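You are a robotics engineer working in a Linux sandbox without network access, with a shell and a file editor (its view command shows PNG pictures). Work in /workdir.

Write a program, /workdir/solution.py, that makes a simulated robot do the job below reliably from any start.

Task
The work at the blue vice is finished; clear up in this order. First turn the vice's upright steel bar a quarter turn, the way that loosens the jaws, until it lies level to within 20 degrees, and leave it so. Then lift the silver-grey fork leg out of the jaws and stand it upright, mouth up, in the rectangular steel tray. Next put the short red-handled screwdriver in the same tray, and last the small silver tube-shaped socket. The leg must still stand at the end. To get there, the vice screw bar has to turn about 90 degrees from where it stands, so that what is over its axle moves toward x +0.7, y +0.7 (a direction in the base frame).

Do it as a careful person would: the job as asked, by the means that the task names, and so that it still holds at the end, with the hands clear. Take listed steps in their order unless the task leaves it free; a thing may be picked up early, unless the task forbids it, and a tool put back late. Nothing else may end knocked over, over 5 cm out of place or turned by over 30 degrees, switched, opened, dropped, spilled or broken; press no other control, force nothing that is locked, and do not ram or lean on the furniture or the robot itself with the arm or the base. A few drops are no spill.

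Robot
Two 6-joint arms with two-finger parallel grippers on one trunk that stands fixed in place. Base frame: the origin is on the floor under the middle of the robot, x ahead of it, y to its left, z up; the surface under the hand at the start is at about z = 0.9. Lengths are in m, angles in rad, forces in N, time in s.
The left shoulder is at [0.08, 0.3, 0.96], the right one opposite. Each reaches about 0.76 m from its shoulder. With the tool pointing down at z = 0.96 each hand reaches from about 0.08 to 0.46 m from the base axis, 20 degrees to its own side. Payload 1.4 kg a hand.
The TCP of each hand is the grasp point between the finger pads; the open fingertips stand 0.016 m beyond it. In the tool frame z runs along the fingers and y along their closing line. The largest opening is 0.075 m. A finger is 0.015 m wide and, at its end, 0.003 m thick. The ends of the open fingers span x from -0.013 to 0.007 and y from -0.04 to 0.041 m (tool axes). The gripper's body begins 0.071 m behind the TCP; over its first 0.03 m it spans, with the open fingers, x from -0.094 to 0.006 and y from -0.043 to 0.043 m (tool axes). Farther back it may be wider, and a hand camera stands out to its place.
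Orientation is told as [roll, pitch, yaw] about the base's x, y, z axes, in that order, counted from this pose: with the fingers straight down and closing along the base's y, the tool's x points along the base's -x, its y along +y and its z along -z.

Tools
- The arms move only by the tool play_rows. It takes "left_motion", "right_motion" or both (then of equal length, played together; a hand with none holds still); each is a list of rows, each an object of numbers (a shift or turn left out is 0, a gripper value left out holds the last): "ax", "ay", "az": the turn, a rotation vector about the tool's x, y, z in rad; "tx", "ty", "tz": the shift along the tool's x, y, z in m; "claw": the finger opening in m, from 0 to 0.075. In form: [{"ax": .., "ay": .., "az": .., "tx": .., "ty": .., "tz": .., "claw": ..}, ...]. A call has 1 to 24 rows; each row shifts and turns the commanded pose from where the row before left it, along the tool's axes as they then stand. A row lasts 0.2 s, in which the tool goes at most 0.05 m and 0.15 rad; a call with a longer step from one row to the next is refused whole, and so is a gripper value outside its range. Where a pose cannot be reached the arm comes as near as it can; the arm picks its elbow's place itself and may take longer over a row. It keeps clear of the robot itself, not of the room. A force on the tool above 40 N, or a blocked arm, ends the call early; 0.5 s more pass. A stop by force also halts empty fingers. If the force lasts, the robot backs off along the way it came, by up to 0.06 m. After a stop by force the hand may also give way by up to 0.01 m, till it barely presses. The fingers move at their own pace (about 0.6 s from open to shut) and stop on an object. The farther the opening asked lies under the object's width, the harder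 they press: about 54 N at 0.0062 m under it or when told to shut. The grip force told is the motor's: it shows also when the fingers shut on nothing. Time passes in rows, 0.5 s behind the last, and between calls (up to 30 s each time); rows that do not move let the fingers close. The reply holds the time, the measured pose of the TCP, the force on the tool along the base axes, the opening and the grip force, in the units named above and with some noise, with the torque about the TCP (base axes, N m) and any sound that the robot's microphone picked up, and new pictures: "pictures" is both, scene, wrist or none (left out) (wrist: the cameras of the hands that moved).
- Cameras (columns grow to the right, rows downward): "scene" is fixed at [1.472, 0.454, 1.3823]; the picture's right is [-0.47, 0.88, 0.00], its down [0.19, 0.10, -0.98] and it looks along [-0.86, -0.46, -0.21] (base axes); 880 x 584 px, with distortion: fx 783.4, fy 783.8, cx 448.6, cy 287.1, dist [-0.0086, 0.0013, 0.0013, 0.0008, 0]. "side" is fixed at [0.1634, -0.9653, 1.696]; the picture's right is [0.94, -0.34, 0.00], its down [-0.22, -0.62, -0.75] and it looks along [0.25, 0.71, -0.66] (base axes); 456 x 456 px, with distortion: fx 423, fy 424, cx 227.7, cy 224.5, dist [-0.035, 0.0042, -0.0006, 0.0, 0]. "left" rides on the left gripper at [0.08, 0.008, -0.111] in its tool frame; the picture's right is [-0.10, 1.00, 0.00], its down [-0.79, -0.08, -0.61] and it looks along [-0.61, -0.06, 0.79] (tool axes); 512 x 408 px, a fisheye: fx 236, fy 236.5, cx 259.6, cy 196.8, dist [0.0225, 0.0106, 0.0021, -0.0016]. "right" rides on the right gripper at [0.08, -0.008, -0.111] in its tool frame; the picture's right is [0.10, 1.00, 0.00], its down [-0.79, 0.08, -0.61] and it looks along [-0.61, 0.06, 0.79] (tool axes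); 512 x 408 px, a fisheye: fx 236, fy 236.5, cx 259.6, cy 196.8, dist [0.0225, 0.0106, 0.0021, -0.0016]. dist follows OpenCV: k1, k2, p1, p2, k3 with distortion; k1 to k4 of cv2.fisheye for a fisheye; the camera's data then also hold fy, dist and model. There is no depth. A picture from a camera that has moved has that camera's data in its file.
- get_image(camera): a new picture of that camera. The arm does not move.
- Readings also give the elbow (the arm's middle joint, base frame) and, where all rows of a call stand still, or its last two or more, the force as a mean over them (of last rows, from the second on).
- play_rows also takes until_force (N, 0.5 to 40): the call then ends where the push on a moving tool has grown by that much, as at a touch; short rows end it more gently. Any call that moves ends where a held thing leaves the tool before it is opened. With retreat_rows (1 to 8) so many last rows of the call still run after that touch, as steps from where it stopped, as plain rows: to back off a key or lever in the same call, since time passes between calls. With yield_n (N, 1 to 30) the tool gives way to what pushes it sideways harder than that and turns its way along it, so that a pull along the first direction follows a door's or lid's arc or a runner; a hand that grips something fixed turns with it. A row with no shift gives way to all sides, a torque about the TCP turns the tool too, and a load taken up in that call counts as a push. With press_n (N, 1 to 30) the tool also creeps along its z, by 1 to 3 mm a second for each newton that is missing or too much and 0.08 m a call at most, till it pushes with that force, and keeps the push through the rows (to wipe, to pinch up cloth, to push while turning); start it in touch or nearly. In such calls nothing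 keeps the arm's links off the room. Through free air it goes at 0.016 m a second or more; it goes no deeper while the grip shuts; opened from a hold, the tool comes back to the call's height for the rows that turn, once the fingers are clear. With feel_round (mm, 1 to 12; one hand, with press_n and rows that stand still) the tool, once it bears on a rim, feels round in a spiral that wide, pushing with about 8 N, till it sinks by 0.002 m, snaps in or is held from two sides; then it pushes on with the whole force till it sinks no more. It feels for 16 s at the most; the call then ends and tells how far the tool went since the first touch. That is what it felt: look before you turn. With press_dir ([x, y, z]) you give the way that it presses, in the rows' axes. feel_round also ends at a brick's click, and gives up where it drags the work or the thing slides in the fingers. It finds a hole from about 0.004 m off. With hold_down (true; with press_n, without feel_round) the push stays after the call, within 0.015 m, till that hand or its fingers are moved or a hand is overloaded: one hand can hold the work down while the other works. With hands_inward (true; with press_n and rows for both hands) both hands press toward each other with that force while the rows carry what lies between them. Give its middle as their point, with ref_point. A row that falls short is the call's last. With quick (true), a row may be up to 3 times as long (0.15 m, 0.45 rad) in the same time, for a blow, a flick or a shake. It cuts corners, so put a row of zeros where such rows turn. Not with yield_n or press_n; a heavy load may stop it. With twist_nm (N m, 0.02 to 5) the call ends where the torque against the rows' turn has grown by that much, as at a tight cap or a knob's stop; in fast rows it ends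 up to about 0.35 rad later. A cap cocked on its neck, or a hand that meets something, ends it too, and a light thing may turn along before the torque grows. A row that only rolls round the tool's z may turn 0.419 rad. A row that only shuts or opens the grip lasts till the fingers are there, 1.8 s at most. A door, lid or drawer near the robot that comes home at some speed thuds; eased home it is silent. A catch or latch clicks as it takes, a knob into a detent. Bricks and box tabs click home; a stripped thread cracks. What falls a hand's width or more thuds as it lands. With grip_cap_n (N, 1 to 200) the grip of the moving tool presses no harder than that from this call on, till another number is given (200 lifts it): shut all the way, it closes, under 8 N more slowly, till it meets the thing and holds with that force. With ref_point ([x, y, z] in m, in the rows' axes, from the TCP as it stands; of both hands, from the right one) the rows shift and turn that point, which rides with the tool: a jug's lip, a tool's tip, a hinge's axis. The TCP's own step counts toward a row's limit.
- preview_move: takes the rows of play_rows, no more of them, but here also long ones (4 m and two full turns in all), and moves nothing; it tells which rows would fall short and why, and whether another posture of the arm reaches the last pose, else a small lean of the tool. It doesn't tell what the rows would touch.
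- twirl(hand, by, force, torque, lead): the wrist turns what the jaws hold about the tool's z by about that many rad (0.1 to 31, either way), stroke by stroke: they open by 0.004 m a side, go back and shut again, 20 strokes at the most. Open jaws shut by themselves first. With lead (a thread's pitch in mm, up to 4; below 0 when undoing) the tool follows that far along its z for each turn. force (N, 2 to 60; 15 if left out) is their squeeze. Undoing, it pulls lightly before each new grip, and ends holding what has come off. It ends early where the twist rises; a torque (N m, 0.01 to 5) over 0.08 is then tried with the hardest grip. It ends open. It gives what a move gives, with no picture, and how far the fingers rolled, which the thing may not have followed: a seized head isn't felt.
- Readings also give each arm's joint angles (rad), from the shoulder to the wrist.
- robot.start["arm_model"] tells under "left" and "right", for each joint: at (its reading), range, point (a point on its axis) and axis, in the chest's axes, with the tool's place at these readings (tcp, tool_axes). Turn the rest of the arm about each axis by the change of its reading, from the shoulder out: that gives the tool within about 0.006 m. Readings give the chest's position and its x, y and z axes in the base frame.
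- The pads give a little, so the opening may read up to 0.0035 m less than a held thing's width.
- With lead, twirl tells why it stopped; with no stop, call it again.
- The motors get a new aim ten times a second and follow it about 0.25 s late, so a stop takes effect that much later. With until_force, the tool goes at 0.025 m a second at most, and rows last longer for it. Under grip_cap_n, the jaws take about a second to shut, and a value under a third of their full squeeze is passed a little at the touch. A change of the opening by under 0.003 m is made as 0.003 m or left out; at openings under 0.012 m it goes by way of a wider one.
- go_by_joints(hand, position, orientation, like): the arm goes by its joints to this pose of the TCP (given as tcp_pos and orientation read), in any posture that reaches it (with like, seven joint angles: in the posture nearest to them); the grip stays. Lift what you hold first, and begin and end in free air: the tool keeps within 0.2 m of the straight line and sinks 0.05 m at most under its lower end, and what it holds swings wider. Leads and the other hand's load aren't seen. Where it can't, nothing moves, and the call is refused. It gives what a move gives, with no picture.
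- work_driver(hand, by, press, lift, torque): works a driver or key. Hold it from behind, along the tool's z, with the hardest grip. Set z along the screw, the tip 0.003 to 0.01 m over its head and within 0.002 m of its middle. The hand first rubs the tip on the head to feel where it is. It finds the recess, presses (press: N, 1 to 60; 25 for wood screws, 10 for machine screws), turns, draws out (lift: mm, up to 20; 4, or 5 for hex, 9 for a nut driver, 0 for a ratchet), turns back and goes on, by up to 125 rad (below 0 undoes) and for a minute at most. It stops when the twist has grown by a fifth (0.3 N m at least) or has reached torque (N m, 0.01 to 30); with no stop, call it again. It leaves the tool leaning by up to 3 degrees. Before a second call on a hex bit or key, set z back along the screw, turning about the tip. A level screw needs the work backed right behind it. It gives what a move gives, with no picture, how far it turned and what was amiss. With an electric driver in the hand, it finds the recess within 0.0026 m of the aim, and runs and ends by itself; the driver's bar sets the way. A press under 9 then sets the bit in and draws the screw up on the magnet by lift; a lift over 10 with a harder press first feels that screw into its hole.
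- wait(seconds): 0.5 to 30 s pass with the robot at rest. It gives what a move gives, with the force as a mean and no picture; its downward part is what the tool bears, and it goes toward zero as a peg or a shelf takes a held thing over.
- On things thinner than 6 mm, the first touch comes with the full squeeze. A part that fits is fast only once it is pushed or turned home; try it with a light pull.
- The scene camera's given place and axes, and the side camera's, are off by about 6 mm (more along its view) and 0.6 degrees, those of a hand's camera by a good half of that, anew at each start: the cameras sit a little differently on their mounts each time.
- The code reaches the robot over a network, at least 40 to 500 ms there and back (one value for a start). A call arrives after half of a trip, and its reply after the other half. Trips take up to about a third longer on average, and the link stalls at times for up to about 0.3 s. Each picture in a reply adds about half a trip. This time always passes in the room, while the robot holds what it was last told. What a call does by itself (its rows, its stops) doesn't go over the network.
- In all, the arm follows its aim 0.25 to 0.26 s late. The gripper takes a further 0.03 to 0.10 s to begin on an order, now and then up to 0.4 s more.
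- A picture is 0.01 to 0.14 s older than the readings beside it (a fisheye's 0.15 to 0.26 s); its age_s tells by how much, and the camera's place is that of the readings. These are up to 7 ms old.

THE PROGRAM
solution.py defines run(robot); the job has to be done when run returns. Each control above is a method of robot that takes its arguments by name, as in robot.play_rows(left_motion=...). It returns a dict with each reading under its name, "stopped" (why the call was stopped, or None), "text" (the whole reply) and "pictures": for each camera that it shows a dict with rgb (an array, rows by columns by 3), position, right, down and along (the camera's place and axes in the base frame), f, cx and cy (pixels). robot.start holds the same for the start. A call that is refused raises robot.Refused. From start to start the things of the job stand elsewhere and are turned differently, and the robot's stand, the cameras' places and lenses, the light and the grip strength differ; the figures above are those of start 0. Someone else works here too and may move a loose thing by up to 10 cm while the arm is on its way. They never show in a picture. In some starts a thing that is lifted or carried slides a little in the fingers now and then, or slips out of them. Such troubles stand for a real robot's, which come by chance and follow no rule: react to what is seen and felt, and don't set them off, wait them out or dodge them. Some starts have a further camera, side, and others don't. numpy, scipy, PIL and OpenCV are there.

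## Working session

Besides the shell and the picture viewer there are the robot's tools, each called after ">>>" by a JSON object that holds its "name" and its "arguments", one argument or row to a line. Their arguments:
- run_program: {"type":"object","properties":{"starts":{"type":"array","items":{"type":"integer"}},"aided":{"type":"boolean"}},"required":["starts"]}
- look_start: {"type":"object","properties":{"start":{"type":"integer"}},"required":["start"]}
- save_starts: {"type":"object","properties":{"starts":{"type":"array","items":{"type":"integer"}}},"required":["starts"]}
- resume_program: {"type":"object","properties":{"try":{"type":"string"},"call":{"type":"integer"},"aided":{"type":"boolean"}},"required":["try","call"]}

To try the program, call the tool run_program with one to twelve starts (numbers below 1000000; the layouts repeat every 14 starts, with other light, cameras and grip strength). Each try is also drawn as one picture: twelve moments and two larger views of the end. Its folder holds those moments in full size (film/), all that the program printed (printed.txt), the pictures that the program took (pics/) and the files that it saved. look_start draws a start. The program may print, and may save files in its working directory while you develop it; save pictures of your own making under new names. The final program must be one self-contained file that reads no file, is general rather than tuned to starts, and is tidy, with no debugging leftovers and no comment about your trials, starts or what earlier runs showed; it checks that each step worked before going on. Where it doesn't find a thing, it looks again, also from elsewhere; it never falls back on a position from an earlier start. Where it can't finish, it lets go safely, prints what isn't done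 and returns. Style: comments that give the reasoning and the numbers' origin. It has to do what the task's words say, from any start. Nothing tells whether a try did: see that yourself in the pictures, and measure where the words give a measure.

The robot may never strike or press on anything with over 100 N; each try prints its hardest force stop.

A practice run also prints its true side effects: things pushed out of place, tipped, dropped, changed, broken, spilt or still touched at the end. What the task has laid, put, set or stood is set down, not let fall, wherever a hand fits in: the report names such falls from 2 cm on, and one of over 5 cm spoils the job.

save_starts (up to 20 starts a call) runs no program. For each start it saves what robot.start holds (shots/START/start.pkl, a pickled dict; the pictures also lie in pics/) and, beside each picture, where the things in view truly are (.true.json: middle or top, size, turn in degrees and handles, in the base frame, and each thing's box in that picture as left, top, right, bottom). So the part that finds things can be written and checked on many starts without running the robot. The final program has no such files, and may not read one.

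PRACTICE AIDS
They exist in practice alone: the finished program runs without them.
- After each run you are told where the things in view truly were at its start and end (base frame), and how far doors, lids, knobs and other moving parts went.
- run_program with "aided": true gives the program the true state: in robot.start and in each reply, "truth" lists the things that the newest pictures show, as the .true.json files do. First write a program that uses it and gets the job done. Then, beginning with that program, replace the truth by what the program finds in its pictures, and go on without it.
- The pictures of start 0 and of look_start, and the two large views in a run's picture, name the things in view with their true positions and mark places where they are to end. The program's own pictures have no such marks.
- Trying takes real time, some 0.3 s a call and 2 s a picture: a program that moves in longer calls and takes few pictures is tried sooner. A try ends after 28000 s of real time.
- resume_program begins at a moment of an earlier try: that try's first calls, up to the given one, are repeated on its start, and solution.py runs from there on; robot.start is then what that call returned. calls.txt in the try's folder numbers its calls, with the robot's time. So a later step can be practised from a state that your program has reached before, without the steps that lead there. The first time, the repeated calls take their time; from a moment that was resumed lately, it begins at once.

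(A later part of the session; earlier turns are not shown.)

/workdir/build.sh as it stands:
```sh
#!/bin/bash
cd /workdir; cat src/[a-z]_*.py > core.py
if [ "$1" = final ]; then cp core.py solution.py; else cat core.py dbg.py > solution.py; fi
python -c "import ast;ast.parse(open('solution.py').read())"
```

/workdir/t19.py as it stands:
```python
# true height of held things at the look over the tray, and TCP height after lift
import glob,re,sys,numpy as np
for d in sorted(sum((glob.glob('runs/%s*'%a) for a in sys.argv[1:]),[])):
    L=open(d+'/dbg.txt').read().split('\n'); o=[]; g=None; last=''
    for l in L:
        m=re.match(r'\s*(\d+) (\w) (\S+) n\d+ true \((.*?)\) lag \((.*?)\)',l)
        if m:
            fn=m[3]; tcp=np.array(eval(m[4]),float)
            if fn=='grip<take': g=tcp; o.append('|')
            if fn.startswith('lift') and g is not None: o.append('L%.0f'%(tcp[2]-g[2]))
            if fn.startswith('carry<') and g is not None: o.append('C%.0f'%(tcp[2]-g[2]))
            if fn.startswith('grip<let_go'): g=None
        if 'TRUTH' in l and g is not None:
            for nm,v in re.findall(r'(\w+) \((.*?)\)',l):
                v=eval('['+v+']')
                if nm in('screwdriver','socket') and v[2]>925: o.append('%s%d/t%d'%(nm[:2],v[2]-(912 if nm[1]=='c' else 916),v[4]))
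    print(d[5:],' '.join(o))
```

>>> {"name": "run_program", "arguments": {
  "starts": [4,10,11],
  "aided": true
}}

```text
start 4: the program ran to its end; ended at 432 s after 223 calls; force stops 0; side effects: none; picture: runs/021_start4/film.png
truly, at the start (base frame, m): vice screw bar middle [0.389, 0.27, 0.946], turned to 2250.0 degrees (shut 0.0, open 200.0); fork leg middle [0.481, 0.27, 1.124], turned 0.0 degrees; small steel tray top [0.662, 0.03, 0.904], turned -107.0 degrees; red screwdriver middle [0.557, -0.359, 0.912], turned -50.0 degrees; small steel tray middle [0.662, 0.03, 0.916], turned -107.0 degrees; 16 mm socket middle [0.559, -0.233, 0.916], turned -97.0 degrees; vice jaw middle [0.464, 0.27, 0.97], slid to 0.0375 (shut 0.0, open 0.08); oil bottle cap middle [0.46, 0.68, 0.935], turned -20.0 degrees; fork oil bottle middle [0.46, 0.68, 0.845], turned -20.0 degrees; new oil seal middle [0.17, 0.63, 0.755], turned 0.0 degrees; open grease tub middle [0.58, 0.68, 0.768], turned 0.0 degrees; new oil seal middle [0.12, 0.63, 0.755], turned 0.0 degrees; dust seal middle [0.175, 0.69, 0.756], turned 0.0 degrees; dust seal middle [0.12, 0.69, 0.756], turned 0.0 degrees; fork cap bolt middle [0.17, 0.745, 0.761], turned 0.0 degrees; left workbench drawer middle [0.695, -0.021, 0.778], slid to 0.0 (shut 0.0, open 0.415)
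truly, at the end (base frame, m): vice screw bar middle [0.389, 0.27, 0.946], turned to 2250.0 degrees (shut 0.0, open 200.0); fork leg middle [0.481, 0.27, 1.124], turned 0.0 degrees; small steel tray top [0.662, 0.03, 0.904], turned -107.0 degrees; red screwdriver middle [0.543, -0.387, 0.911], turned -42.0 degrees; small steel tray middle [0.662, 0.03, 0.916], turned -107.0 degrees; 16 mm socket middle [0.559, -0.233, 0.916], turned -97.0 degrees; vice jaw middle [0.464, 0.27, 0.97], slid to 0.0375 (shut 0.0, open 0.08)
truly, parts that move: vice screw bar turns from 0 (shut) to 200 (open) degrees: 2250 at the start, 2250 to 2250 on the way, 2250 at the end; vice jaw slides from 0 (shut) to 80 (open) mm: 37.5 at the start, 37.5 to 37.5 on the way, 37.5 at the end; left workbench drawer slides from 0 (shut) to 415 (open) mm: 0 at the start, 0 to 0 on the way, 0 at the end; spare battery release key turns from 0 (shut) to 12 (open) degrees: -0 at the start, -0 to -0 on the way, -0 at the end; right workbench drawer slides from 0 (shut) to 415 (open) mm: 0 at the start, 0 to 0 on the way, 0 at the end

start 10: the program ran to its end; ended at 417 s after 228 calls; force stops 0; side effects: none; picture: runs/021_start10/film.png
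truly, at the start (base frame, m): vice screw bar middle [0.339, 0.27, 0.946], turned to 2250.0 degrees (shut 0.0, open 200.0); fork leg middle [0.431, 0.27, 1.124], turned 0.0 degrees; small steel tray top [0.555, 0.054, 0.904], turned 5.0 degrees; red screwdriver middle [0.639, -0.34, 0.912], turned -46.0 degrees; small steel tray middle [0.555, 0.054, 0.916], turned 5.0 degrees; 16 mm socket middle [0.517, -0.183, 0.916], turned -68.0 degrees; vice jaw middle [0.414, 0.27, 0.97], slid to 0.0375 (shut 0.0, open 0.08); fork oil bottle middle [0.41, 0.68, 0.845], turned -20.0 degrees; open grease tub middle [0.53, 0.68, 0.768], turned 0.0 degrees; degreaser bottle trigger middle [0.643, 0.68, 0.975], turned to -0.0 degrees (shut 0.0, open 20.0); left workbench drawer middle [0.645, -0.021, 0.778], slid to 0.0 (shut 0.0, open 0.415); wire brush middle [0.645, -0.591, 0.92], turned 0.0 degrees; degreaser bottle middle [0.68, 0.68, 0.885], turned 0.0 degrees; spare battery release key middle [0.8, -0.254, 0.959], turned to -0.0 degrees (shut 0.0, open 12.0); battery charger middle [0.8, -0.2, 0.926], turned -90.0 degrees; spare battery middle [0.8, -0.2, 0.97], turned -90.0 degrees
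truly, at the end (base frame, m): vice screw bar middle [0.339, 0.27, 0.946], turned to 2250.0 degrees (shut 0.0, open 200.0); fork leg middle [0.431, 0.27, 1.124], turned 0.0 degrees; small steel tray top [0.555, 0.054, 0.904], turned 5.0 degrees; red screwdriver middle [0.58, -0.253, 0.911], turned 34.0 degrees; small steel tray middle [0.555, 0.054, 0.916], turned 5.0 degrees; 16 mm socket middle [0.517, -0.183, 0.916], turned -68.0 degrees; vice jaw middle [0.414, 0.27, 0.97], slid to 0.0375 (shut 0.0, open 0.08); oil bottle cap middle [0.41, 0.68, 0.935], turned -20.0 degrees
truly, parts that move: vice screw bar turns from 0 (shut) to 200 (open) degrees: 2250 at the start, 2250 to 2250 on the way, 2250 at the end; vice jaw slides from 0 (shut) to 80 (open) mm: 37.5 at the start, 37.5 to 37.5 on the way, 37.5 at the end; degreaser bottle trigger turns from 0 (shut) to 20 (open) degrees: -0 at the start, -0 to -0 on the way, -0 at the end; left workbench drawer slides from 0 (shut) to 415 (open) mm: 0 at the start, 0 to 0 on the way, 0 at the end; spare battery release key turns from 0 (shut) to 12 (open) degrees: -0 at the start, -0 to -0 on the way, -0 at the end; right workbench drawer slides from 0 (shut) to 415 (open) mm: 0 at the start, 0 to 0 on the way, 0 at the end

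start 11: the program ran to its end; ended at 442 s after 225 calls; force stops 0; side effects: none; picture: runs/021_start11/film.png
truly, at the start (base frame, m): vice screw bar middle [0.339, 0.27, 0.946], turned to 2250.0 degrees (shut 0.0, open 200.0); fork leg middle [0.431, 0.27, 1.124], turned 0.0 degrees; small steel tray top [0.61, 0.065, 0.904], turned 18.0 degrees; red screwdriver middle [0.581, -0.223, 0.912], turned -46.0 degrees; small steel tray middle [0.61, 0.065, 0.916], turned 18.0 degrees; 16 mm socket middle [0.574, -0.413, 0.916], turned 169.0 degrees; vice jaw middle [0.414, 0.27, 0.97], slid to 0.0375 (shut 0.0, open 0.08); oil bottle cap middle [0.41, 0.68, 0.935], turned -20.0 degrees; fork oil bottle middle [0.41, 0.68, 0.845], turned -20.0 degrees; open grease tub middle [0.53, 0.68, 0.768], turned 0.0 degrees; new oil seal middle [0.12, 0.63, 0.755], turned 0.0 degrees; degreaser bottle trigger middle [0.643, 0.68, 0.975], turned to -0.0 degrees (shut 0.0, open 20.0); left workbench drawer middle [0.645, -0.021, 0.778], slid to 0.0 (shut 0.0, open 0.415); degreaser bottle middle [0.68, 0.68, 0.885], turned 0.0 degrees; dust seal middle [0.125, 0.69, 0.756], turned 0.0 degrees; wire brush middle [0.645, -0.591, 0.92], turned 0.0 degrees
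truly, at the end (base frame, m): vice screw bar middle [0.339, 0.27, 0.946], turned to 2250.0 degrees (shut 0.0, open 200.0); fork leg middle [0.431, 0.27, 1.124], turned 0.0 degrees; small steel tray top [0.61, 0.065, 0.904], turned 18.0 degrees; red screwdriver middle [0.591, -0.259, 0.911], turned -45.0 degrees; small steel tray middle [0.61, 0.065, 0.916], turned 18.0 degrees; 16 mm socket middle [0.574, -0.413, 0.916], turned 169.0 degrees; vice jaw middle [0.414, 0.27, 0.97], slid to 0.0375 (shut 0.0, open 0.08); oil bottle cap middle [0.41, 0.68, 0.935], turned -20.0 degrees
truly, parts that move: vice screw bar turns from 0 (shut) to 200 (open) degrees: 2250 at the start, 2250 to 2250 on the way, 2250 at the end; vice jaw slides from 0 (shut) to 80 (open) mm: 37.5 at the start, 37.5 to 37.5 on the way, 37.5 at the end; degreaser bottle trigger turns from 0 (shut) to 20 (open) degrees: -0 at the start, -0 to -0 on the way, -0 at the end; left workbench drawer slides from 0 (shut) to 415 (open) mm: 0 at the start, 0 to 0 on the way, 0 at the end
```

```bash
cd /workdir && for k in 4 10 11; do echo == $k; awk '/PLAN/{p=1} p' runs/021_start$k/dbg.txt | grep "PLAN\|TRUTH\|grip<take\|STOP\|Error" | cut -c1-110 | sed 's/ el[0-9.]*//; s/TRUTH screwdriver/T/; s/ r grip<take n1 true//; s/\[.*\]//' | tr -s ' ' | tr '\n' ' ' | sed 's/PLAN/\n/g'; echo; done
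```

```text
== 4
 
 head -7 off -2 bank 0 skew -43 open 75  22 (537,-338,918) lag (3,-1,-3) w21.1   T (572, -343, 911, -7.0, 22)  T (549, -374, 915, -65.0, 23)  T (548, -373, 911, -65.0, 22)  
 head -22 off -16 bank 15 skew -43 open 75  49 (539,-349,922) lag (-3,1,-9) w22.4   T (563, -359, 911, -21.0, 23)  T (545, -375, 916, -65.0, 38)  T (542, -375, 911, -63.0, 22)  
 head -30 off -24 bank 30 skew -33 open 69  77 (533,-353,924) lag (-4,1,-9) w22.1   T (551, -368, 911, -49.0, 22)  T (532, -380, 919, -82.0, 53)  T (534, -380, 911, -82.0, 68)  
 head -43 off -37 bank 0 skew -38 open 74 102 (532,-350,919) lag (-1,-1,-3) w21.4   T (555, -375, 911, -44.0, 67)  T (542, -387, 913, -67.0, 68)  T (542, -386, 911, -67.0, 68)  
 head -29 off -22 bank 15 skew -38 open 74 129 (535,-360,922) lag (-3,-0,-9) w22.4   T (556, -373, 911, -30.0, 68)  T (541, -387, 915, -67.0, 84)  T (537, -387, 911, -67.0, 68)  
 head -42 off -35 bank 30 skew -25 open 62 156 r take<_run n12 true (528,-362,924) lag (-4,-1,-10) w21.8 STOP stopped in row 12 (rig 157 (528,-362,924) lag (0,-0,0) w22.1   T (545, -381, 911, -58.0, 69)  T (528, -392, 918, -80.0, 100)  T (530, -393, 911, -82.0, 112)  
 head -38 off -30 bank 0 skew -44 open 75 183 (526,-360,918) lag (1,-2,-3) w21.4   T (551, -384, 911, -37.0, 112)  T (533, -398, 913, -67.0, 113)  T (533, -398, 911, -67.0, 112)  
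 head -27 off -19 bank 30 skew -40 open 75 211 (526,-376,925) lag (-5,2,-10) w20.1   T (548, -381, 911, -25.0, 109) 213 r _run<_run_code n24 true (529,-374,928) lag (-1,-1,2) w18.7 STOP stopped in ro  T (543, -387, 911, -42.0, 112) 
== 10
 
 head -2 off 1 bank -0 skew -43 open 75  23 (622,-323,918) lag (2,0,-2) w21.4   T (648, -322, 911, 0.0, 22)  T (623, -292, 916, 58.0, 23)  T (616, -288, 911, 58.0, 22)  
 head 14 off 15 bank -15 skew 43 open 75  52 (607,-314,922) lag (-2,1,-8) w22.6   T (627, -306, 911, 13.0, 22)  T (604, -285, 914, 58.0, 7)  T (601, -284, 911, 58.0, 22)  
 head 24 off 26 bank -30 skew 33 open 69  81 (592,-307,924) lag (-2,-1,-10) w21.4   T (609, -291, 911, 42.0, 22)  T (583, -275, 918, 74.0, 10)  T (586, -276, 911, 73.0, 22)  
 head 35 off 35 bank -0 skew 38 open 74 107 (581,-309,917) lag (2,1,-1) w21.4   T (602, -283, 911, 35.0, 22)  T (580, -271, 914, 59.0, 22)  T (580, -272, 911, 59.0, 22)  
 head 30 off 30 bank -15 skew 38 open 74 135 (570,-301,922) lag (-3,-1,-10) w24.0   T (585, -276, 912, 46.0, 24)  T (570, -262, 915, 75.0, 40)  T (567, -261, 911, 75.0, 22)  
 head 49 off 49 bank -30 skew 25 open 62 162 (563,-291,923) lag (-2,-1,-7) w22.3   T (572, -264, 911, 69.0, 22)  T (565, -255, 919, 78.0, 52)  T (568, -255, 911, 77.0, 68)  
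 head 33 off 32 bank -0 skew 44 open 75 188 (563,-288,917) lag (3,-1,-2) w21.6   T (588, -261, 911, 32.0, 68)  T (573, -244, 914, 60.0, 68)  T (573, -245, 911, 60.0, 68)  
 head 20 off 17 bank -30 skew 40 open 75 216 (565,-270,924) lag (-3,-3,-9) w20.2   T (584, -263, 910, 13.0, 65) 218 r _run<_run_code n24 true (566,-269,928) lag (0,-1,-2) w19.0 STOP stopped in row 1  T (580, -253, 911, 34.0, 68) 
== 11
 
 head -2 off -12 bank 0 skew -43 open 75  22 (558,-210,918) lag (3,-1,-2) w21.3   T (592, -203, 911, -2.0, 22)  T (579, -233, 916, -49.0, 22)  T (578, -232, 911, -49.0, 22)  
 head -7 off -16 bank 15 skew -43 open 75  50 (561,-216,921) lag (-2,-2,-8) w23.3   T (588, -217, 911, -15.0, 22)  T (575, -238, 916, -58.0, 37)  T (571, -240, 911, -57.0, 22)  
 head -24 off -34 bank 30 skew -33 open 69  77 (555,-223,924) lag (-3,-2,-9) w22.2   T (578, -231, 911, -44.0, 22)  T (567, -246, 920, -68.0, 52)  T (573, -244, 911, -65.0, 68)  
 head -28 off -36 bank 0 skew -38 open 74 104 (557,-222,918) lag (1,-2,-2) w21.3   T (589, -234, 911, -28.0, 68)  T (578, -248, 916, -51.0, 67)  T (578, -247, 911, -51.0, 68)  
 head -14 off -22 bank 15 skew -38 open 74 132 (561,-227,923) lag (-4,-3,-10) w22.2   T (592, -228, 911, -9.0, 62)  T (582, -251, 913, -47.0, 77)  T (579, -251, 911, -45.0, 68)  
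 head -20 off -28 bank 30 skew -25 open 62 161 (557,-236,923) lag (-2,-2,-8) w22.3   T (583, -246, 912, -39.0, 68)  T (571, -259, 919, -69.0, 97)  T (577, -259, 911, -67.0, 112)  
 head -23 off -30 bank 0 skew -44 open 75 187 (561,-231,920) lag (0,-4,-4) w21.5   T (604, -246, 911, -22.0, 112)  T (590, -266, 916, -51.0, 112)  T (590, -265, 911, -51.0, 112)  
 head -12 off -18 bank 30 skew -40 open 75 213 (570,-246,922) lag (-3,-2,-8) w21.3   T (599, -242, 911, -1.0, 113)  T (591, -262, 911, -45.0, 142)  T (591, -259, 911, -45.0, 158) 
```

```bash
cd /workdir && cat > noside.py <<'E'

_run2 = run
def run(robot):
    if int(robot.start["pictures"]["scene"]["rgb"].sum()) % 2: robot.start["pictures"].pop("side", None); print("(no side)")
    _run2(robot)
E
./build.sh && cat noside.py >> solution.py; python t14.py 0 0 1 2>&1 | tr '\n' ';'
```

```text
0 ok 53 19;1 ok 55 19;2 ok 55 20;3 ok 55 17;4 ok 57 19;5 ok 57 18;6 ok 57 18;7 ok 57 19;8 ok 55 18;9 ok 57 18;10 ok 57 17;11 ok 56 17;12 ok 55 18;13 ok 57 19;
```

>>> {"name": "run_program", "arguments": {
  "starts": [34,41,42,43,45,46,47,49,50,54],
  "aided": true
}}

```text
start 34: the program ran to its end; ended at 351 s after 166 calls; force stops 0; side effects: none; picture: runs/022_start34/film.png
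truly, at the start (base frame, m): vice screw bar middle [0.389, 0.27, 0.946], turned to 2250.0 degrees (shut 0.0, open 200.0); fork leg middle [0.481, 0.27, 1.124], turned 0.0 degrees; small steel tray top [0.625, 0.085, 0.904], turned -81.0 degrees; red screwdriver middle [0.623, -0.208, 0.912], turned 136.0 degrees; small steel tray middle [0.625, 0.085, 0.916], turned -81.0 degrees; 16 mm socket middle [0.54, -0.272, 0.916], turned 105.0 degrees; vice jaw middle [0.464, 0.27, 0.97], slid to 0.0375 (shut 0.0, open 0.08); oil bottle cap middle [0.46, 0.68, 0.935], turned -20.0 degrees; fork oil bottle middle [0.46, 0.68, 0.845], turned -20.0 degrees; new oil seal middle [0.17, 0.63, 0.755], turned 0.0 degrees; open grease tub middle [0.58, 0.68, 0.768], turned 0.0 degrees; new oil seal middle [0.12, 0.63, 0.755], turned 0.0 degrees; dust seal middle [0.175, 0.69, 0.756], turned 0.0 degrees; dust seal middle [0.12, 0.69, 0.756], turned 0.0 degrees; fork cap bolt middle [0.17, 0.745, 0.761], turned 0.0 degrees; left workbench drawer middle [0.695, -0.021, 0.778], slid to 0.0 (shut 0.0, open 0.415)
truly, at the end (base frame, m): vice screw bar middle [0.388, 0.27, 0.946], turned to 2333.5 degrees (shut 0.0, open 200.0); fork leg middle [0.701, 0.128, 1.066], turned -15.0 degrees; small steel tray top [0.625, 0.085, 0.904], turned -81.0 degrees; red screwdriver middle [0.566, 0.038, 0.915], turned -139.0 degrees; small steel tray middle [0.625, 0.085, 0.916], turned -81.0 degrees; 16 mm socket middle [0.542, 0.106, 0.92], turned 136.0 degrees; vice jaw middle [0.463, 0.27, 0.97], slid to 0.0389 (shut 0.0, open 0.08)
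truly, parts that move: vice screw bar turns from 0 (shut) to 200 (open) degrees: 2250 at the start, 2250 to 2333.5 on the way, 2333.5 at the end; vice jaw slides from 0 (shut) to 80 (open) mm: 37.5 at the start, 37.5 to 38.9 on the way, 38.9 at the end; left workbench drawer slides from 0 (shut) to 415 (open) mm: 0 at the start, 0 to 0 on the way, 0 at the end; spare battery release key turns from 0 (shut) to 12 (open) degrees: -0 at the start, -0 to -0 on the way, -0 at the end; right workbench drawer slides from 0 (shut) to 415 (open) mm: 0 at the start, 0 to 0 on the way, 0 at the end
Done.

start 41: the program ran to its end; ended at 358 s after 130 calls; force stops 0; side effects: none; picture: runs/022_start41/film.png
truly, at the start (base frame, m): vice screw bar middle [0.389, 0.27, 0.946], turned to 2250.0 degrees (shut 0.0, open 200.0); fork leg middle [0.481, 0.27, 1.124], turned 0.0 degrees; small steel tray top [0.647, 0.049, 0.904], turned 72.0 degrees; red screwdriver middle [0.665, -0.255, 0.912], turned 34.0 degrees; small steel tray middle [0.647, 0.049, 0.916], turned 72.0 degrees; 16 mm socket middle [0.553, -0.339, 0.916], turned 152.0 degrees; vice jaw middle [0.464, 0.27, 0.97], slid to 0.0375 (shut 0.0, open 0.08); oil bottle cap middle [0.46, 0.68, 0.935], turned -20.0 degrees; fork oil bottle middle [0.46, 0.68, 0.845], turned -20.0 degrees; new oil seal middle [0.17, 0.63, 0.755], turned 0.0 degrees; open grease tub middle [0.58, 0.68, 0.768], turned 0.0 degrees; new oil seal middle [0.12, 0.63, 0.755], turned 0.0 degrees; dust seal middle [0.175, 0.69, 0.756], turned 0.0 degrees; dust seal middle [0.12, 0.69, 0.756], turned 0.0 degrees; fork cap bolt middle [0.17, 0.745, 0.761], turned 0.0 degrees; left workbench drawer middle [0.695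, -0.021, 0.778], slid to 0.0 (shut 0.0, open 0.415)
truly, at the end (base frame, m): vice screw bar middle [0.388, 0.27, 0.946], turned to 2336.7 degrees (shut 0.0, open 200.0); fork leg middle [0.709, 0.067, 1.066], turned -18.0 degrees; small steel tray top [0.647, 0.049, 0.904], turned 72.0 degrees; red screwdriver middle [0.603, 0.054, 0.915], turned 40.0 degrees; small steel tray middle [0.647, 0.049, 0.916], turned 72.0 degrees; 16 mm socket middle [0.631, 0.013, 0.92], turned -165.0 degrees; vice jaw middle [0.463, 0.27, 0.97], slid to 0.0389 (shut 0.0, open 0.08)
truly, parts that move: vice screw bar turns from 0 (shut) to 200 (open) degrees: 2250 at the start, 2250 to 2336.7 on the way, 2336.7 at the end; vice jaw slides from 0 (shut) to 80 (open) mm: 37.5 at the start, 37.5 to 38.9 on the way, 38.9 at the end; left workbench drawer slides from 0 (shut) to 415 (open) mm: 0 at the start, 0 to 0 on the way, 0 at the end; spare battery release key turns from 0 (shut) to 12 (open) degrees: -0 at the start, -0 to -0 on the way, -0 at the end; right workbench drawer slides from 0 (shut) to 415 (open) mm: 0 at the start, 0 to 0 on the way, 0 at the end
(no side)
Done.

start 42: the program ran to its end; ended at 313 s after 149 calls; force stops 0; side effects: none; picture: runs/022_start42/film.png
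truly, at the start (base frame, m): vice screw bar middle [0.502, -0.049, 0.946], turned to 2250.0 degrees (shut 0.0, open 200.0); fork leg middle [0.566, -0.114, 1.124], turned -45.0 degrees; small steel tray top [0.518, -0.366, 0.904], turned 83.0 degrees; red screwdriver middle [0.394, -0.617, 0.912], turned -89.0 degrees; small steel tray middle [0.518, -0.366, 0.916], turned 83.0 degrees; 16 mm socket middle [0.31, -0.533, 0.916], turned -96.0 degrees; spare battery middle [0.495, -0.707, 0.97], turned -135.0 degrees; spare battery release key middle [0.457, -0.745, 0.959], turned to -0.0 degrees (shut 0.0, open 12.0); battery charger middle [0.495, -0.707, 0.926], turned -135.0 degrees; left workbench drawer middle [0.512, -0.471, 0.778], slid to 0.0 (shut 0.0, open 0.415); new oil seal middle [0.566, 0.396, 0.755], turned -45.0 degrees; new oil seal middle [0.601, 0.361, 0.755], turned -45.0 degrees; dust seal middle [0.608, 0.438, 0.756], turned -45.0 degrees
truly, at the end (base frame, m): vice screw bar middle [0.501, -0.048, 0.946], turned to 2332.0 degrees (shut 0.0, open 200.0); fork leg middle [0.6, -0.332, 1.066], turned -69.0 degrees; small steel tray top [0.518, -0.366, 0.904], turned 83.0 degrees; red screwdriver middle [0.48, -0.369, 0.915], turned -14.0 degrees; small steel tray middle [0.518, -0.366, 0.916], turned 83.0 degrees; 16 mm socket middle [0.472, -0.401, 0.92], turned -129.0 degrees; vice jaw middle [0.553, -0.101, 0.97], slid to 0.0389 (shut 0.0, open 0.08); left workbench drawer middle [0.512, -0.471, 0.778], slid to 0.0 (shut 0.0, open 0.415)
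truly, parts that move: vice screw bar turns from 0 (shut) to 200 (open) degrees: 2250 at the start, 2250 to 2332 on the way, 2332 at the end; spare battery release key turns from 0 (shut) to 12 (open) degrees: -0 at the start, -0 to -0 on the way, -0 at the end; left workbench drawer slides from 0 (shut) to 415 (open) mm: 0 at the start, 0 to 0 on the way, 0 at the end; vice jaw slides from 0 (shut) to 80 (open) mm: 37.5 at the start, 37.5 to 38.9 on the way, 38.9 at the end
Done.

start 43: the program ran to its end; ended at 250 s after 106 calls; force stops 0; side effects: none; picture: runs/022_start43/film.png
truly, at the start (base frame, m): vice screw bar middle [0.389, 0.27, 0.946], turned to 2250.0 degrees (shut 0.0, open 200.0); fork leg middle [0.481, 0.27, 1.124], turned 0.0 degrees; small steel tray top [0.64, 0.041, 0.904], turned 75.0 degrees; red screwdriver middle [0.674, -0.192, 0.912], turned -13.0 degrees; small steel tray middle [0.64, 0.041, 0.916], turned 75.0 degrees; 16 mm socket middle [0.62, -0.381, 0.916], turned 118.0 degrees; vice jaw middle [0.464, 0.27, 0.97], slid to 0.0375 (shut 0.0, open 0.08); oil bottle cap middle [0.46, 0.68, 0.935], turned -20.0 degrees; fork oil bottle middle [0.46, 0.68, 0.845], turned -20.0 degrees; new oil seal middle [0.17, 0.63, 0.755], turned 0.0 degrees; open grease tub middle [0.58, 0.68, 0.768], turned 0.0 degrees; new oil seal middle [0.12, 0.63, 0.755], turned 0.0 degrees; dust seal middle [0.175, 0.69, 0.756], turned 0.0 degrees; dust seal middle [0.12, 0.69, 0.756], turned 0.0 degrees; fork cap bolt middle [0.17, 0.745, 0.761], turned 0.0 degrees; left workbench drawer middle [0.695, -0.021, 0.778], slid to 0.0 (shut 0.0, open 0.415)
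truly, at the end (base frame, m): vice screw bar middle [0.388, 0.27, 0.946], turned to 2333.1 degrees (shut 0.0, open 200.0); fork leg middle [0.697, 0.065, 1.066], turned -16.0 degrees; small steel tray top [0.64, 0.041, 0.904], turned 75.0 degrees; red screwdriver middle [0.592, 0.051, 0.915], turned 44.0 degrees; small steel tray middle [0.64, 0.041, 0.916], turned 75.0 degrees; 16 mm socket middle [0.625, 0.002, 0.92], turned 156.0 degrees; vice jaw middle [0.463, 0.27, 0.97], slid to 0.0389 (shut 0.0, open 0.08)
truly, parts that move: vice screw bar turns from 0 (shut) to 200 (open) degrees: 2250 at the start, 2250 to 2333.1 on the way, 2333.1 at the end; vice jaw slides from 0 (shut) to 80 (open) mm: 37.5 at the start, 37.5 to 38.9 on the way, 38.9 at the end; left workbench drawer slides from 0 (shut) to 415 (open) mm: 0 at the start, 0 to 0 on the way, 0 at the end; right workbench drawer slides from 0 (shut) to 415 (open) mm: 0 at the start, 0 to 0 on the way, 0 at the end
(no side)
Done.

start 45: the program ran to its end; ended at 228 s after 112 calls; force stops 0; side effects: none; picture: runs/022_start45/film.png
truly, at the start (base frame, m): vice screw bar middle [0.439, 0.22, 0.946], turned to 2250.0 degrees (shut 0.0, open 200.0); fork leg middle [0.531, 0.22, 1.124], turned 0.0 degrees; small steel tray top [0.683, -0.034, 0.904], turned 172.0 degrees; red screwdriver middle [0.694, -0.403, 0.912], turned -67.0 degrees; small steel tray middle [0.683, -0.034, 0.916], turned 172.0 degrees; 16 mm socket middle [0.668, -0.238, 0.916], turned 26.0 degrees; vice jaw middle [0.514, 0.22, 0.97], slid to 0.0375 (shut 0.0, open 0.08); new oil seal middle [0.22, 0.58, 0.755], turned 0.0 degrees; new oil seal middle [0.17, 0.58, 0.755], turned 0.0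 degrees; dust seal middle [0.225, 0.64, 0.756], turned 0.0 degrees; dust seal middle [0.17, 0.64, 0.756], turned 0.0 degrees; oil bottle cap middle [0.51, 0.63, 0.935], turned -20.0 degrees; fork oil bottle middle [0.51, 0.63, 0.845], turned -20.0 degrees; fork cap bolt middle [0.22, 0.695, 0.761], turned 0.0 degrees; left workbench drawer middle [0.745, -0.071, 0.778], slid to 0.0 (shut 0.0, open 0.415)
truly, at the end (base frame, m): vice screw bar middle [0.438, 0.22, 0.946], turned to 2334.5 degrees (shut 0.0, open 200.0); fork leg middle [0.648, 0.044, 1.066], turned -17.0 degrees; small steel tray top [0.68, -0.036, 0.904], turned 172.0 degrees; red screwdriver middle [0.66, -0.091, 0.915], turned 15.0 degrees; small steel tray middle [0.68, -0.036, 0.916], turned 172.0 degrees; 16 mm socket middle [0.647, -0.048, 0.92], turned 72.0 degrees; vice jaw middle [0.513, 0.22, 0.97], slid to 0.0389 (shut 0.0, open 0.08)
truly, parts that move: vice screw bar turns from 0 (shut) to 200 (open) degrees: 2250 at the start, 2250 to 2334.5 on the way, 2334.5 at the end; vice jaw slides from 0 (shut) to 80 (open) mm: 37.5 at the start, 37.5 to 38.9 on the way, 38.9 at the end; left workbench drawer slides from 0 (shut) to 415 (open) mm: 0 at the start, 0 to 0 on the way, 0 at the end; spare battery release key turns from 0 (shut) to 12 (open) degrees: -0 at the start, -0 to -0 on the way, -0 at the end; right workbench drawer slides from 0 (shut) to 415 (open) mm: 0 at the start, 0 to 0 on the way, 0 at the end
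(no side)
Done.

start 46: the program ran to its end; ended at 279 s after 124 calls; force stops 0; side effects: none; picture: runs/022_start46/film.png
truly, at the start (base frame, m): vice screw bar middle [0.389, 0.27, 0.946], turned to 2250.0 degrees (shut 0.0, open 200.0); fork leg middle [0.481, 0.27, 1.124], turned 0.0 degrees; small steel tray top [0.662, 0.03, 0.904], turned -107.0 degrees; red screwdriver middle [0.557, -0.359, 0.912], turned -50.0 degrees; small steel tray middle [0.662, 0.03, 0.916], turned -107.0 degrees; 16 mm socket middle [0.559, -0.233, 0.916], turned -97.0 degrees; vice jaw middle [0.464, 0.27, 0.97], slid to 0.0375 (shut 0.0, open 0.08); oil bottle cap middle [0.46, 0.68, 0.935], turned -20.0 degrees; fork oil bottle middle [0.46, 0.68, 0.845], turned -20.0 degrees; new oil seal middle [0.17, 0.63, 0.755], turned 0.0 degrees; open grease tub middle [0.58, 0.68, 0.768], turned 0.0 degrees; new oil seal middle [0.12, 0.63, 0.755], turned 0.0 degrees; dust seal middle [0.175, 0.69, 0.756], turned 0.0 degrees; dust seal middle [0.12, 0.69, 0.756], turned 0.0 degrees; fork cap bolt middle [0.17, 0.745, 0.761], turned 0.0 degrees; left workbench drawer middle [0.695, -0.021, 0.778], slid to 0.0 (shut 0.0, open 0.415)
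truly, at the end (base frame, m): vice screw bar middle [0.388, 0.27, 0.946], turned to 2336.5 degrees (shut 0.0, open 200.0); fork leg middle [0.694, 0.063, 1.066], turned -17.0 degrees; small steel tray top [0.662, 0.03, 0.904], turned -107.0 degrees; red screwdriver middle [0.6, 0.045, 0.915], turned 43.0 degrees; small steel tray middle [0.662, 0.03, 0.916], turned -107.0 degrees; 16 mm socket middle [0.637, 0.0, 0.92], turned -69.0 degrees; vice jaw middle [0.463, 0.27, 0.97], slid to 0.0389 (shut 0.0, open 0.08)
truly, parts that move: vice screw bar turns from 0 (shut) to 200 (open) degrees: 2250 at the start, 2250 to 2336.5 on the way, 2336.5 at the end; vice jaw slides from 0 (shut) to 80 (open) mm: 37.5 at the start, 37.5 to 38.9 on the way, 38.9 at the end; left workbench drawer slides from 0 (shut) to 415 (open) mm: 0 at the start, 0 to 0 on the way, 0 at the end; spare battery release key turns from 0 (shut) to 12 (open) degrees: -0 at the start, -0 to -0 on the way, -0 at the end; right workbench drawer slides from 0 (shut) to 415 (open) mm: 0 at the start, 0 to 0 on the way, 0 at the end
Done.

start 47: the program ran to its end; ended at 276 s after 121 calls; force stops 0; side effects: none; picture: runs/022_start47/film.png
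truly, at the start (base frame, m): vice screw bar middle [0.389, 0.27, 0.946], turned to 2250.0 degrees (shut 0.0, open 200.0); fork leg middle [0.481, 0.27, 1.124], turned 0.0 degrees; small steel tray top [0.611, 0.041, 0.904], turned -80.0 degrees; red screwdriver middle [0.605, -0.307, 0.912], turned 165.0 degrees; small steel tray middle [0.611, 0.041, 0.916], turned -80.0 degrees; 16 mm socket middle [0.518, -0.316, 0.916], turned 172.0 degrees; vice jaw middle [0.464, 0.27, 0.97], slid to 0.0375 (shut 0.0, open 0.08); oil bottle cap middle [0.46, 0.68, 0.935], turned -20.0 degrees; fork oil bottle middle [0.46, 0.68, 0.845], turned -20.0 degrees; new oil seal middle [0.17, 0.63, 0.755], turned 0.0 degrees; open grease tub middle [0.58, 0.68, 0.768], turned 0.0 degrees; new oil seal middle [0.12, 0.63, 0.755], turned 0.0 degrees; dust seal middle [0.175, 0.69, 0.756], turned 0.0 degrees; dust seal middle [0.12, 0.69, 0.756], turned 0.0 degrees; fork cap bolt middle [0.17, 0.745, 0.761], turned 0.0 degrees; left workbench drawer middle [0.695, -0.021, 0.778], slid to 0.0 (shut 0.0, open 0.415)
truly, at the end (base frame, m): vice screw bar middle [0.388, 0.27, 0.946], turned to 2336.5 degrees (shut 0.0, open 200.0); fork leg middle [0.68, 0.093, 1.066], turned -14.0 degrees; small steel tray top [0.611, 0.041, 0.904], turned -80.0 degrees; red screwdriver middle [0.558, 0.015, 0.915], turned -155.0 degrees; small steel tray middle [0.611, 0.041, 0.916], turned -80.0 degrees; 16 mm socket middle [0.53, 0.062, 0.92], turned -154.0 degrees; vice jaw middle [0.463, 0.27, 0.97], slid to 0.0389 (shut 0.0, open 0.08)
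truly, parts that move: vice screw bar turns from 0 (shut) to 200 (open) degrees: 2250 at the start, 2250 to 2336.5 on the way, 2336.5 at the end; vice jaw slides from 0 (shut) to 80 (open) mm: 37.5 at the start, 37.5 to 38.9 on the way, 38.9 at the end; left workbench drawer slides from 0 (shut) to 415 (open) mm: 0 at the start, 0 to 0 on the way, 0 at the end; spare battery release key turns from 0 (shut) to 12 (open) degrees: -0 at the start, -0 to -0 on the way, -0 at the end; right workbench drawer slides from 0 (shut) to 415 (open) mm: 0 at the start, 0 to 0 on the way, 0 at the end
Done.

start 49: the program ran to its end; ended at 186 s after 65 calls; force stops 0; side effects: none; picture: runs/022_start49/film.png
truly, at the start (base frame, m): vice screw bar middle [0.389, 0.27, 0.946], turned to 2250.0 degrees (shut 0.0, open 200.0); fork leg middle [0.481, 0.27, 1.124], turned 0.0 degrees; small steel tray top [0.624, 0.043, 0.904], turned 73.0 degrees; red screwdriver middle [0.642, -0.218, 0.912], turned 140.0 degrees; small steel tray middle [0.624, 0.043, 0.916], turned 73.0 degrees; 16 mm socket middle [0.525, -0.402, 0.916], turned 172.0 degrees; vice jaw middle [0.464, 0.27, 0.97], slid to 0.0375 (shut 0.0, open 0.08); oil bottle cap middle [0.46, 0.68, 0.935], turned -20.0 degrees; fork oil bottle middle [0.46, 0.68, 0.845], turned -20.0 degrees; new oil seal middle [0.17, 0.63, 0.755], turned 0.0 degrees; open grease tub middle [0.58, 0.68, 0.768], turned 0.0 degrees; new oil seal middle [0.12, 0.63, 0.755], turned 0.0 degrees; dust seal middle [0.175, 0.69, 0.756], turned 0.0 degrees; dust seal middle [0.12, 0.69, 0.756], turned 0.0 degrees; fork cap bolt middle [0.17, 0.745, 0.761], turned 0.0 degrees; left workbench drawer middle [0.695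, -0.021, 0.778], slid to 0.0 (shut 0.0, open 0.415)
truly, at the end (base frame, m): vice screw bar middle [0.388, 0.27, 0.946], turned to 2335.4 degrees (shut 0.0, open 200.0); fork leg middle [0.71, 0.058, 1.066], turned -17.0 degrees; small steel tray top [0.624, 0.043, 0.904], turned 73.0 degrees; red screwdriver middle [0.73, -0.208, 0.911], turned 157.0 degrees; small steel tray middle [0.624, 0.043, 0.916], turned 73.0 degrees; 16 mm socket middle [0.525, -0.402, 0.916], turned 172.0 degrees; vice jaw middle [0.463, 0.27, 0.97], slid to 0.0389 (shut 0.0, open 0.08)
truly, parts that move: vice screw bar turns from 0 (shut) to 200 (open) degrees: 2250 at the start, 2250 to 2335.4 on the way, 2335.4 at the end; vice jaw slides from 0 (shut) to 80 (open) mm: 37.5 at the start, 37.5 to 38.9 on the way, 38.9 at the end; left workbench drawer slides from 0 (shut) to 415 (open) mm: 0 at the start, 0 to 0 on the way, 0 at the end; spare battery release key turns from 0 (shut) to 12 (open) degrees: -0 at the start, -0 to -0 on the way, -0 at the end
(no side)
Stopped, as no arm reaches both the screwdriver and the tray. Not done: put the screwdriver in the tray, put the socket in the tray, pass the last check.

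start 50: the program ran to its end; ended at 261 s after 112 calls; force stops 0; side effects: none; picture: runs/022_start50/film.png
truly, at the start (base frame, m): vice screw bar middle [0.439, 0.22, 0.946], turned to 2250.0 degrees (shut 0.0, open 200.0); fork leg middle [0.531, 0.22, 1.124], turned 0.0 degrees; small steel tray top [0.683, 0.017, 0.904], turned -86.0 degrees; red screwdriver middle [0.716, -0.257, 0.912], turned 5.0 degrees; small steel tray middle [0.683, 0.017, 0.916], turned -86.0 degrees; 16 mm socket middle [0.677, -0.415, 0.916], turned -61.0 degrees; vice jaw middle [0.514, 0.22, 0.97], slid to 0.0375 (shut 0.0, open 0.08); new oil seal middle [0.22, 0.58, 0.755], turned 0.0 degrees; new oil seal middle [0.17, 0.58, 0.755], turned 0.0 degrees; dust seal middle [0.225, 0.64, 0.756], turned 0.0 degrees; dust seal middle [0.17, 0.64, 0.756], turned 0.0 degrees; oil bottle cap middle [0.51, 0.63, 0.935], turned -20.0 degrees; fork oil bottle middle [0.51, 0.63, 0.845], turned -20.0 degrees; fork cap bolt middle [0.22, 0.695, 0.761], turned 0.0 degrees; left workbench drawer middle [0.745, -0.071, 0.778], slid to 0.0 (shut 0.0, open 0.415); fork cap bolt middle [0.17, 0.695, 0.761], turned 0.0 degrees
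truly, at the end (base frame, m): vice screw bar middle [0.438, 0.22, 0.946], turned to 2334.6 degrees (shut 0.0, open 200.0); fork leg middle [0.689, 0.056, 1.066], turned -13.0 degrees; small steel tray top [0.683, 0.017, 0.904], turned -86.0 degrees; red screwdriver middle [0.638, -0.008, 0.915], turned 5.0 degrees; small steel tray middle [0.683, 0.017, 0.916], turned -86.0 degrees; 16 mm socket middle [0.601, 0.048, 0.92], turned -40.0 degrees; vice jaw middle [0.513, 0.22, 0.97], slid to 0.0389 (shut 0.0, open 0.08)
truly, parts that move: vice screw bar turns from 0 (shut) to 200 (open) degrees: 2250 at the start, 2250 to 2334.6 on the way, 2334.6 at the end; vice jaw slides from 0 (shut) to 80 (open) mm: 37.5 at the start, 37.5 to 38.9 on the way, 38.9 at the end; left workbench drawer slides from 0 (shut) to 415 (open) mm: 0 at the start, 0 to 0 on the way, 0 at the end; spare battery release key turns from 0 (shut) to 12 (open) degrees: -0 at the start, -0 to -0 on the way, -0 at the end; right workbench drawer slides from 0 (shut) to 415 (open) mm: 0 at the start, 0 to 0 on the way, 0 at the end
(no side)
Done.

start 54: the program ran to its end; ended at 258 s after 120 calls; force stops 0; side effects: none; picture: runs/022_start54/film.png
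truly, at the start (base frame, m): vice screw bar middle [0.439, 0.27, 0.946], turned to 2250.0 degrees (shut 0.0, open 200.0); fork leg middle [0.531, 0.27, 1.124], turned 0.0 degrees; small steel tray top [0.701, -0.038, 0.904], turned 6.0 degrees; red screwdriver middle [0.667, -0.275, 0.912], turned 107.0 degrees; small steel tray middle [0.701, -0.038, 0.916], turned 6.0 degrees; 16 mm socket middle [0.649, -0.403, 0.916], turned 110.0 degrees; vice jaw middle [0.514, 0.27, 0.97], slid to 0.0375 (shut 0.0, open 0.08); new oil seal middle [0.22, 0.63, 0.755], turned 0.0 degrees; new oil seal middle [0.17, 0.63, 0.755], turned 0.0 degrees; dust seal middle [0.225, 0.69, 0.756], turned 0.0 degrees; dust seal middle [0.17, 0.69, 0.756], turned 0.0 degrees; oil bottle cap middle [0.51, 0.68, 0.935], turned -20.0 degrees; fork oil bottle middle [0.51, 0.68, 0.845], turned -20.0 degrees
truly, at the end (base frame, m): vice screw bar middle [0.438, 0.27, 0.946], turned to 2337.8 degrees (shut 0.0, open 200.0); fork leg middle [0.653, 0.037, 1.066], turned -20.0 degrees; small steel tray top [0.701, -0.038, 0.904], turned 6.0 degrees; red screwdriver middle [0.674, -0.126, 0.915], turned -139.0 degrees; small steel tray middle [0.701, -0.038, 0.916], turned 6.0 degrees; 16 mm socket middle [0.651, -0.085, 0.92], turned 112.0 degrees; vice jaw middle [0.513, 0.27, 0.97], slid to 0.039 (shut 0.0, open 0.08)
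truly, parts that move: vice screw bar turns from 0 (shut) to 200 (open) degrees: 2250 at the start, 2250 to 2337.8 on the way, 2337.8 at the end; vice jaw slides from 0 (shut) to 80 (open) mm: 37.5 at the start, 37.5 to 39 on the way, 39 at the end; left workbench drawer slides from 0 (shut) to 415 (open) mm: 0 at the start, 0 to 0 on the way, 0 at the end; spare battery release key turns from 0 (shut) to 12 (open) degrees: -0 at the start, -0 to -0 on the way, -0 at the end; right workbench drawer slides from 0 (shut) to 415 (open) mm: 0 at the start, 0 to 0 on the way, 0 at the end
(no side)
Done.
```

```bash
cd /workdir && python summ.py 022 | sed 's/[0-9]* s[a-z]* moved [0-9]* in travel<watch to \[[- 0-9]*\];*//g' | cut -c1-300; python t19.py 022
```

```text
022_start34 166 Done. | 67 carry<put STOP the held thing left th;   115 sock moved 52 in settle<take to [ 541 -324]; 
022_start41 130 (no side)
Done. |  
022_start42 149 Done. | 67 scre moved 93 in settle<take to [ 301 -621];  
022_start43 106 (no side)
Done. |  
022_start45 112 (no side)
Done. |   104 tray moved 4; 
022_start46 124 Done. |  
022_start47 121 Done. |  
022_start49 65 ot done: put the screwdriver in the tray, put the socket in the tray, pass the last check. | 50 scre moved 89 in settle<take to [ 730 -208]
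022_start50 112 (no side)
Done. |  
022_start54 120 (no side)
Done. |  
022_start34 | L41 C52 | L42 C48 sc45/t68 | L43 C53 C51 so48/t1 so48/t1
022_start41 | L41 C49 C46 sc43/t4 sc43/t4 | L44 C51 C50 so46/t1
022_start42 | L49 C48 C46 sc47/t23 | L51 C49 so50/t0
022_start43 | L41 C48 sc47/t1 sc47/t1 | L41 C50 C48 so47/t1
022_start45 | L41 C48 C48 sc47/t6 | L42 C48 so46/t1
022_start46 | L42 C51 C50 sc46/t1 sc46/t1 | L42 C50 so48/t0 so48/t0
022_start47 | L41 C49 C47 sc48/t1 | L44 C53 C50 so49/t0
022_start49 
022_start50 | L42 C47 sc45/t1 | L40 C54 C46 so45/t1
022_start54 | L43 C53 C41 sc40/t13 sc41/t13 | L42 C52 C51 so49/t0
```

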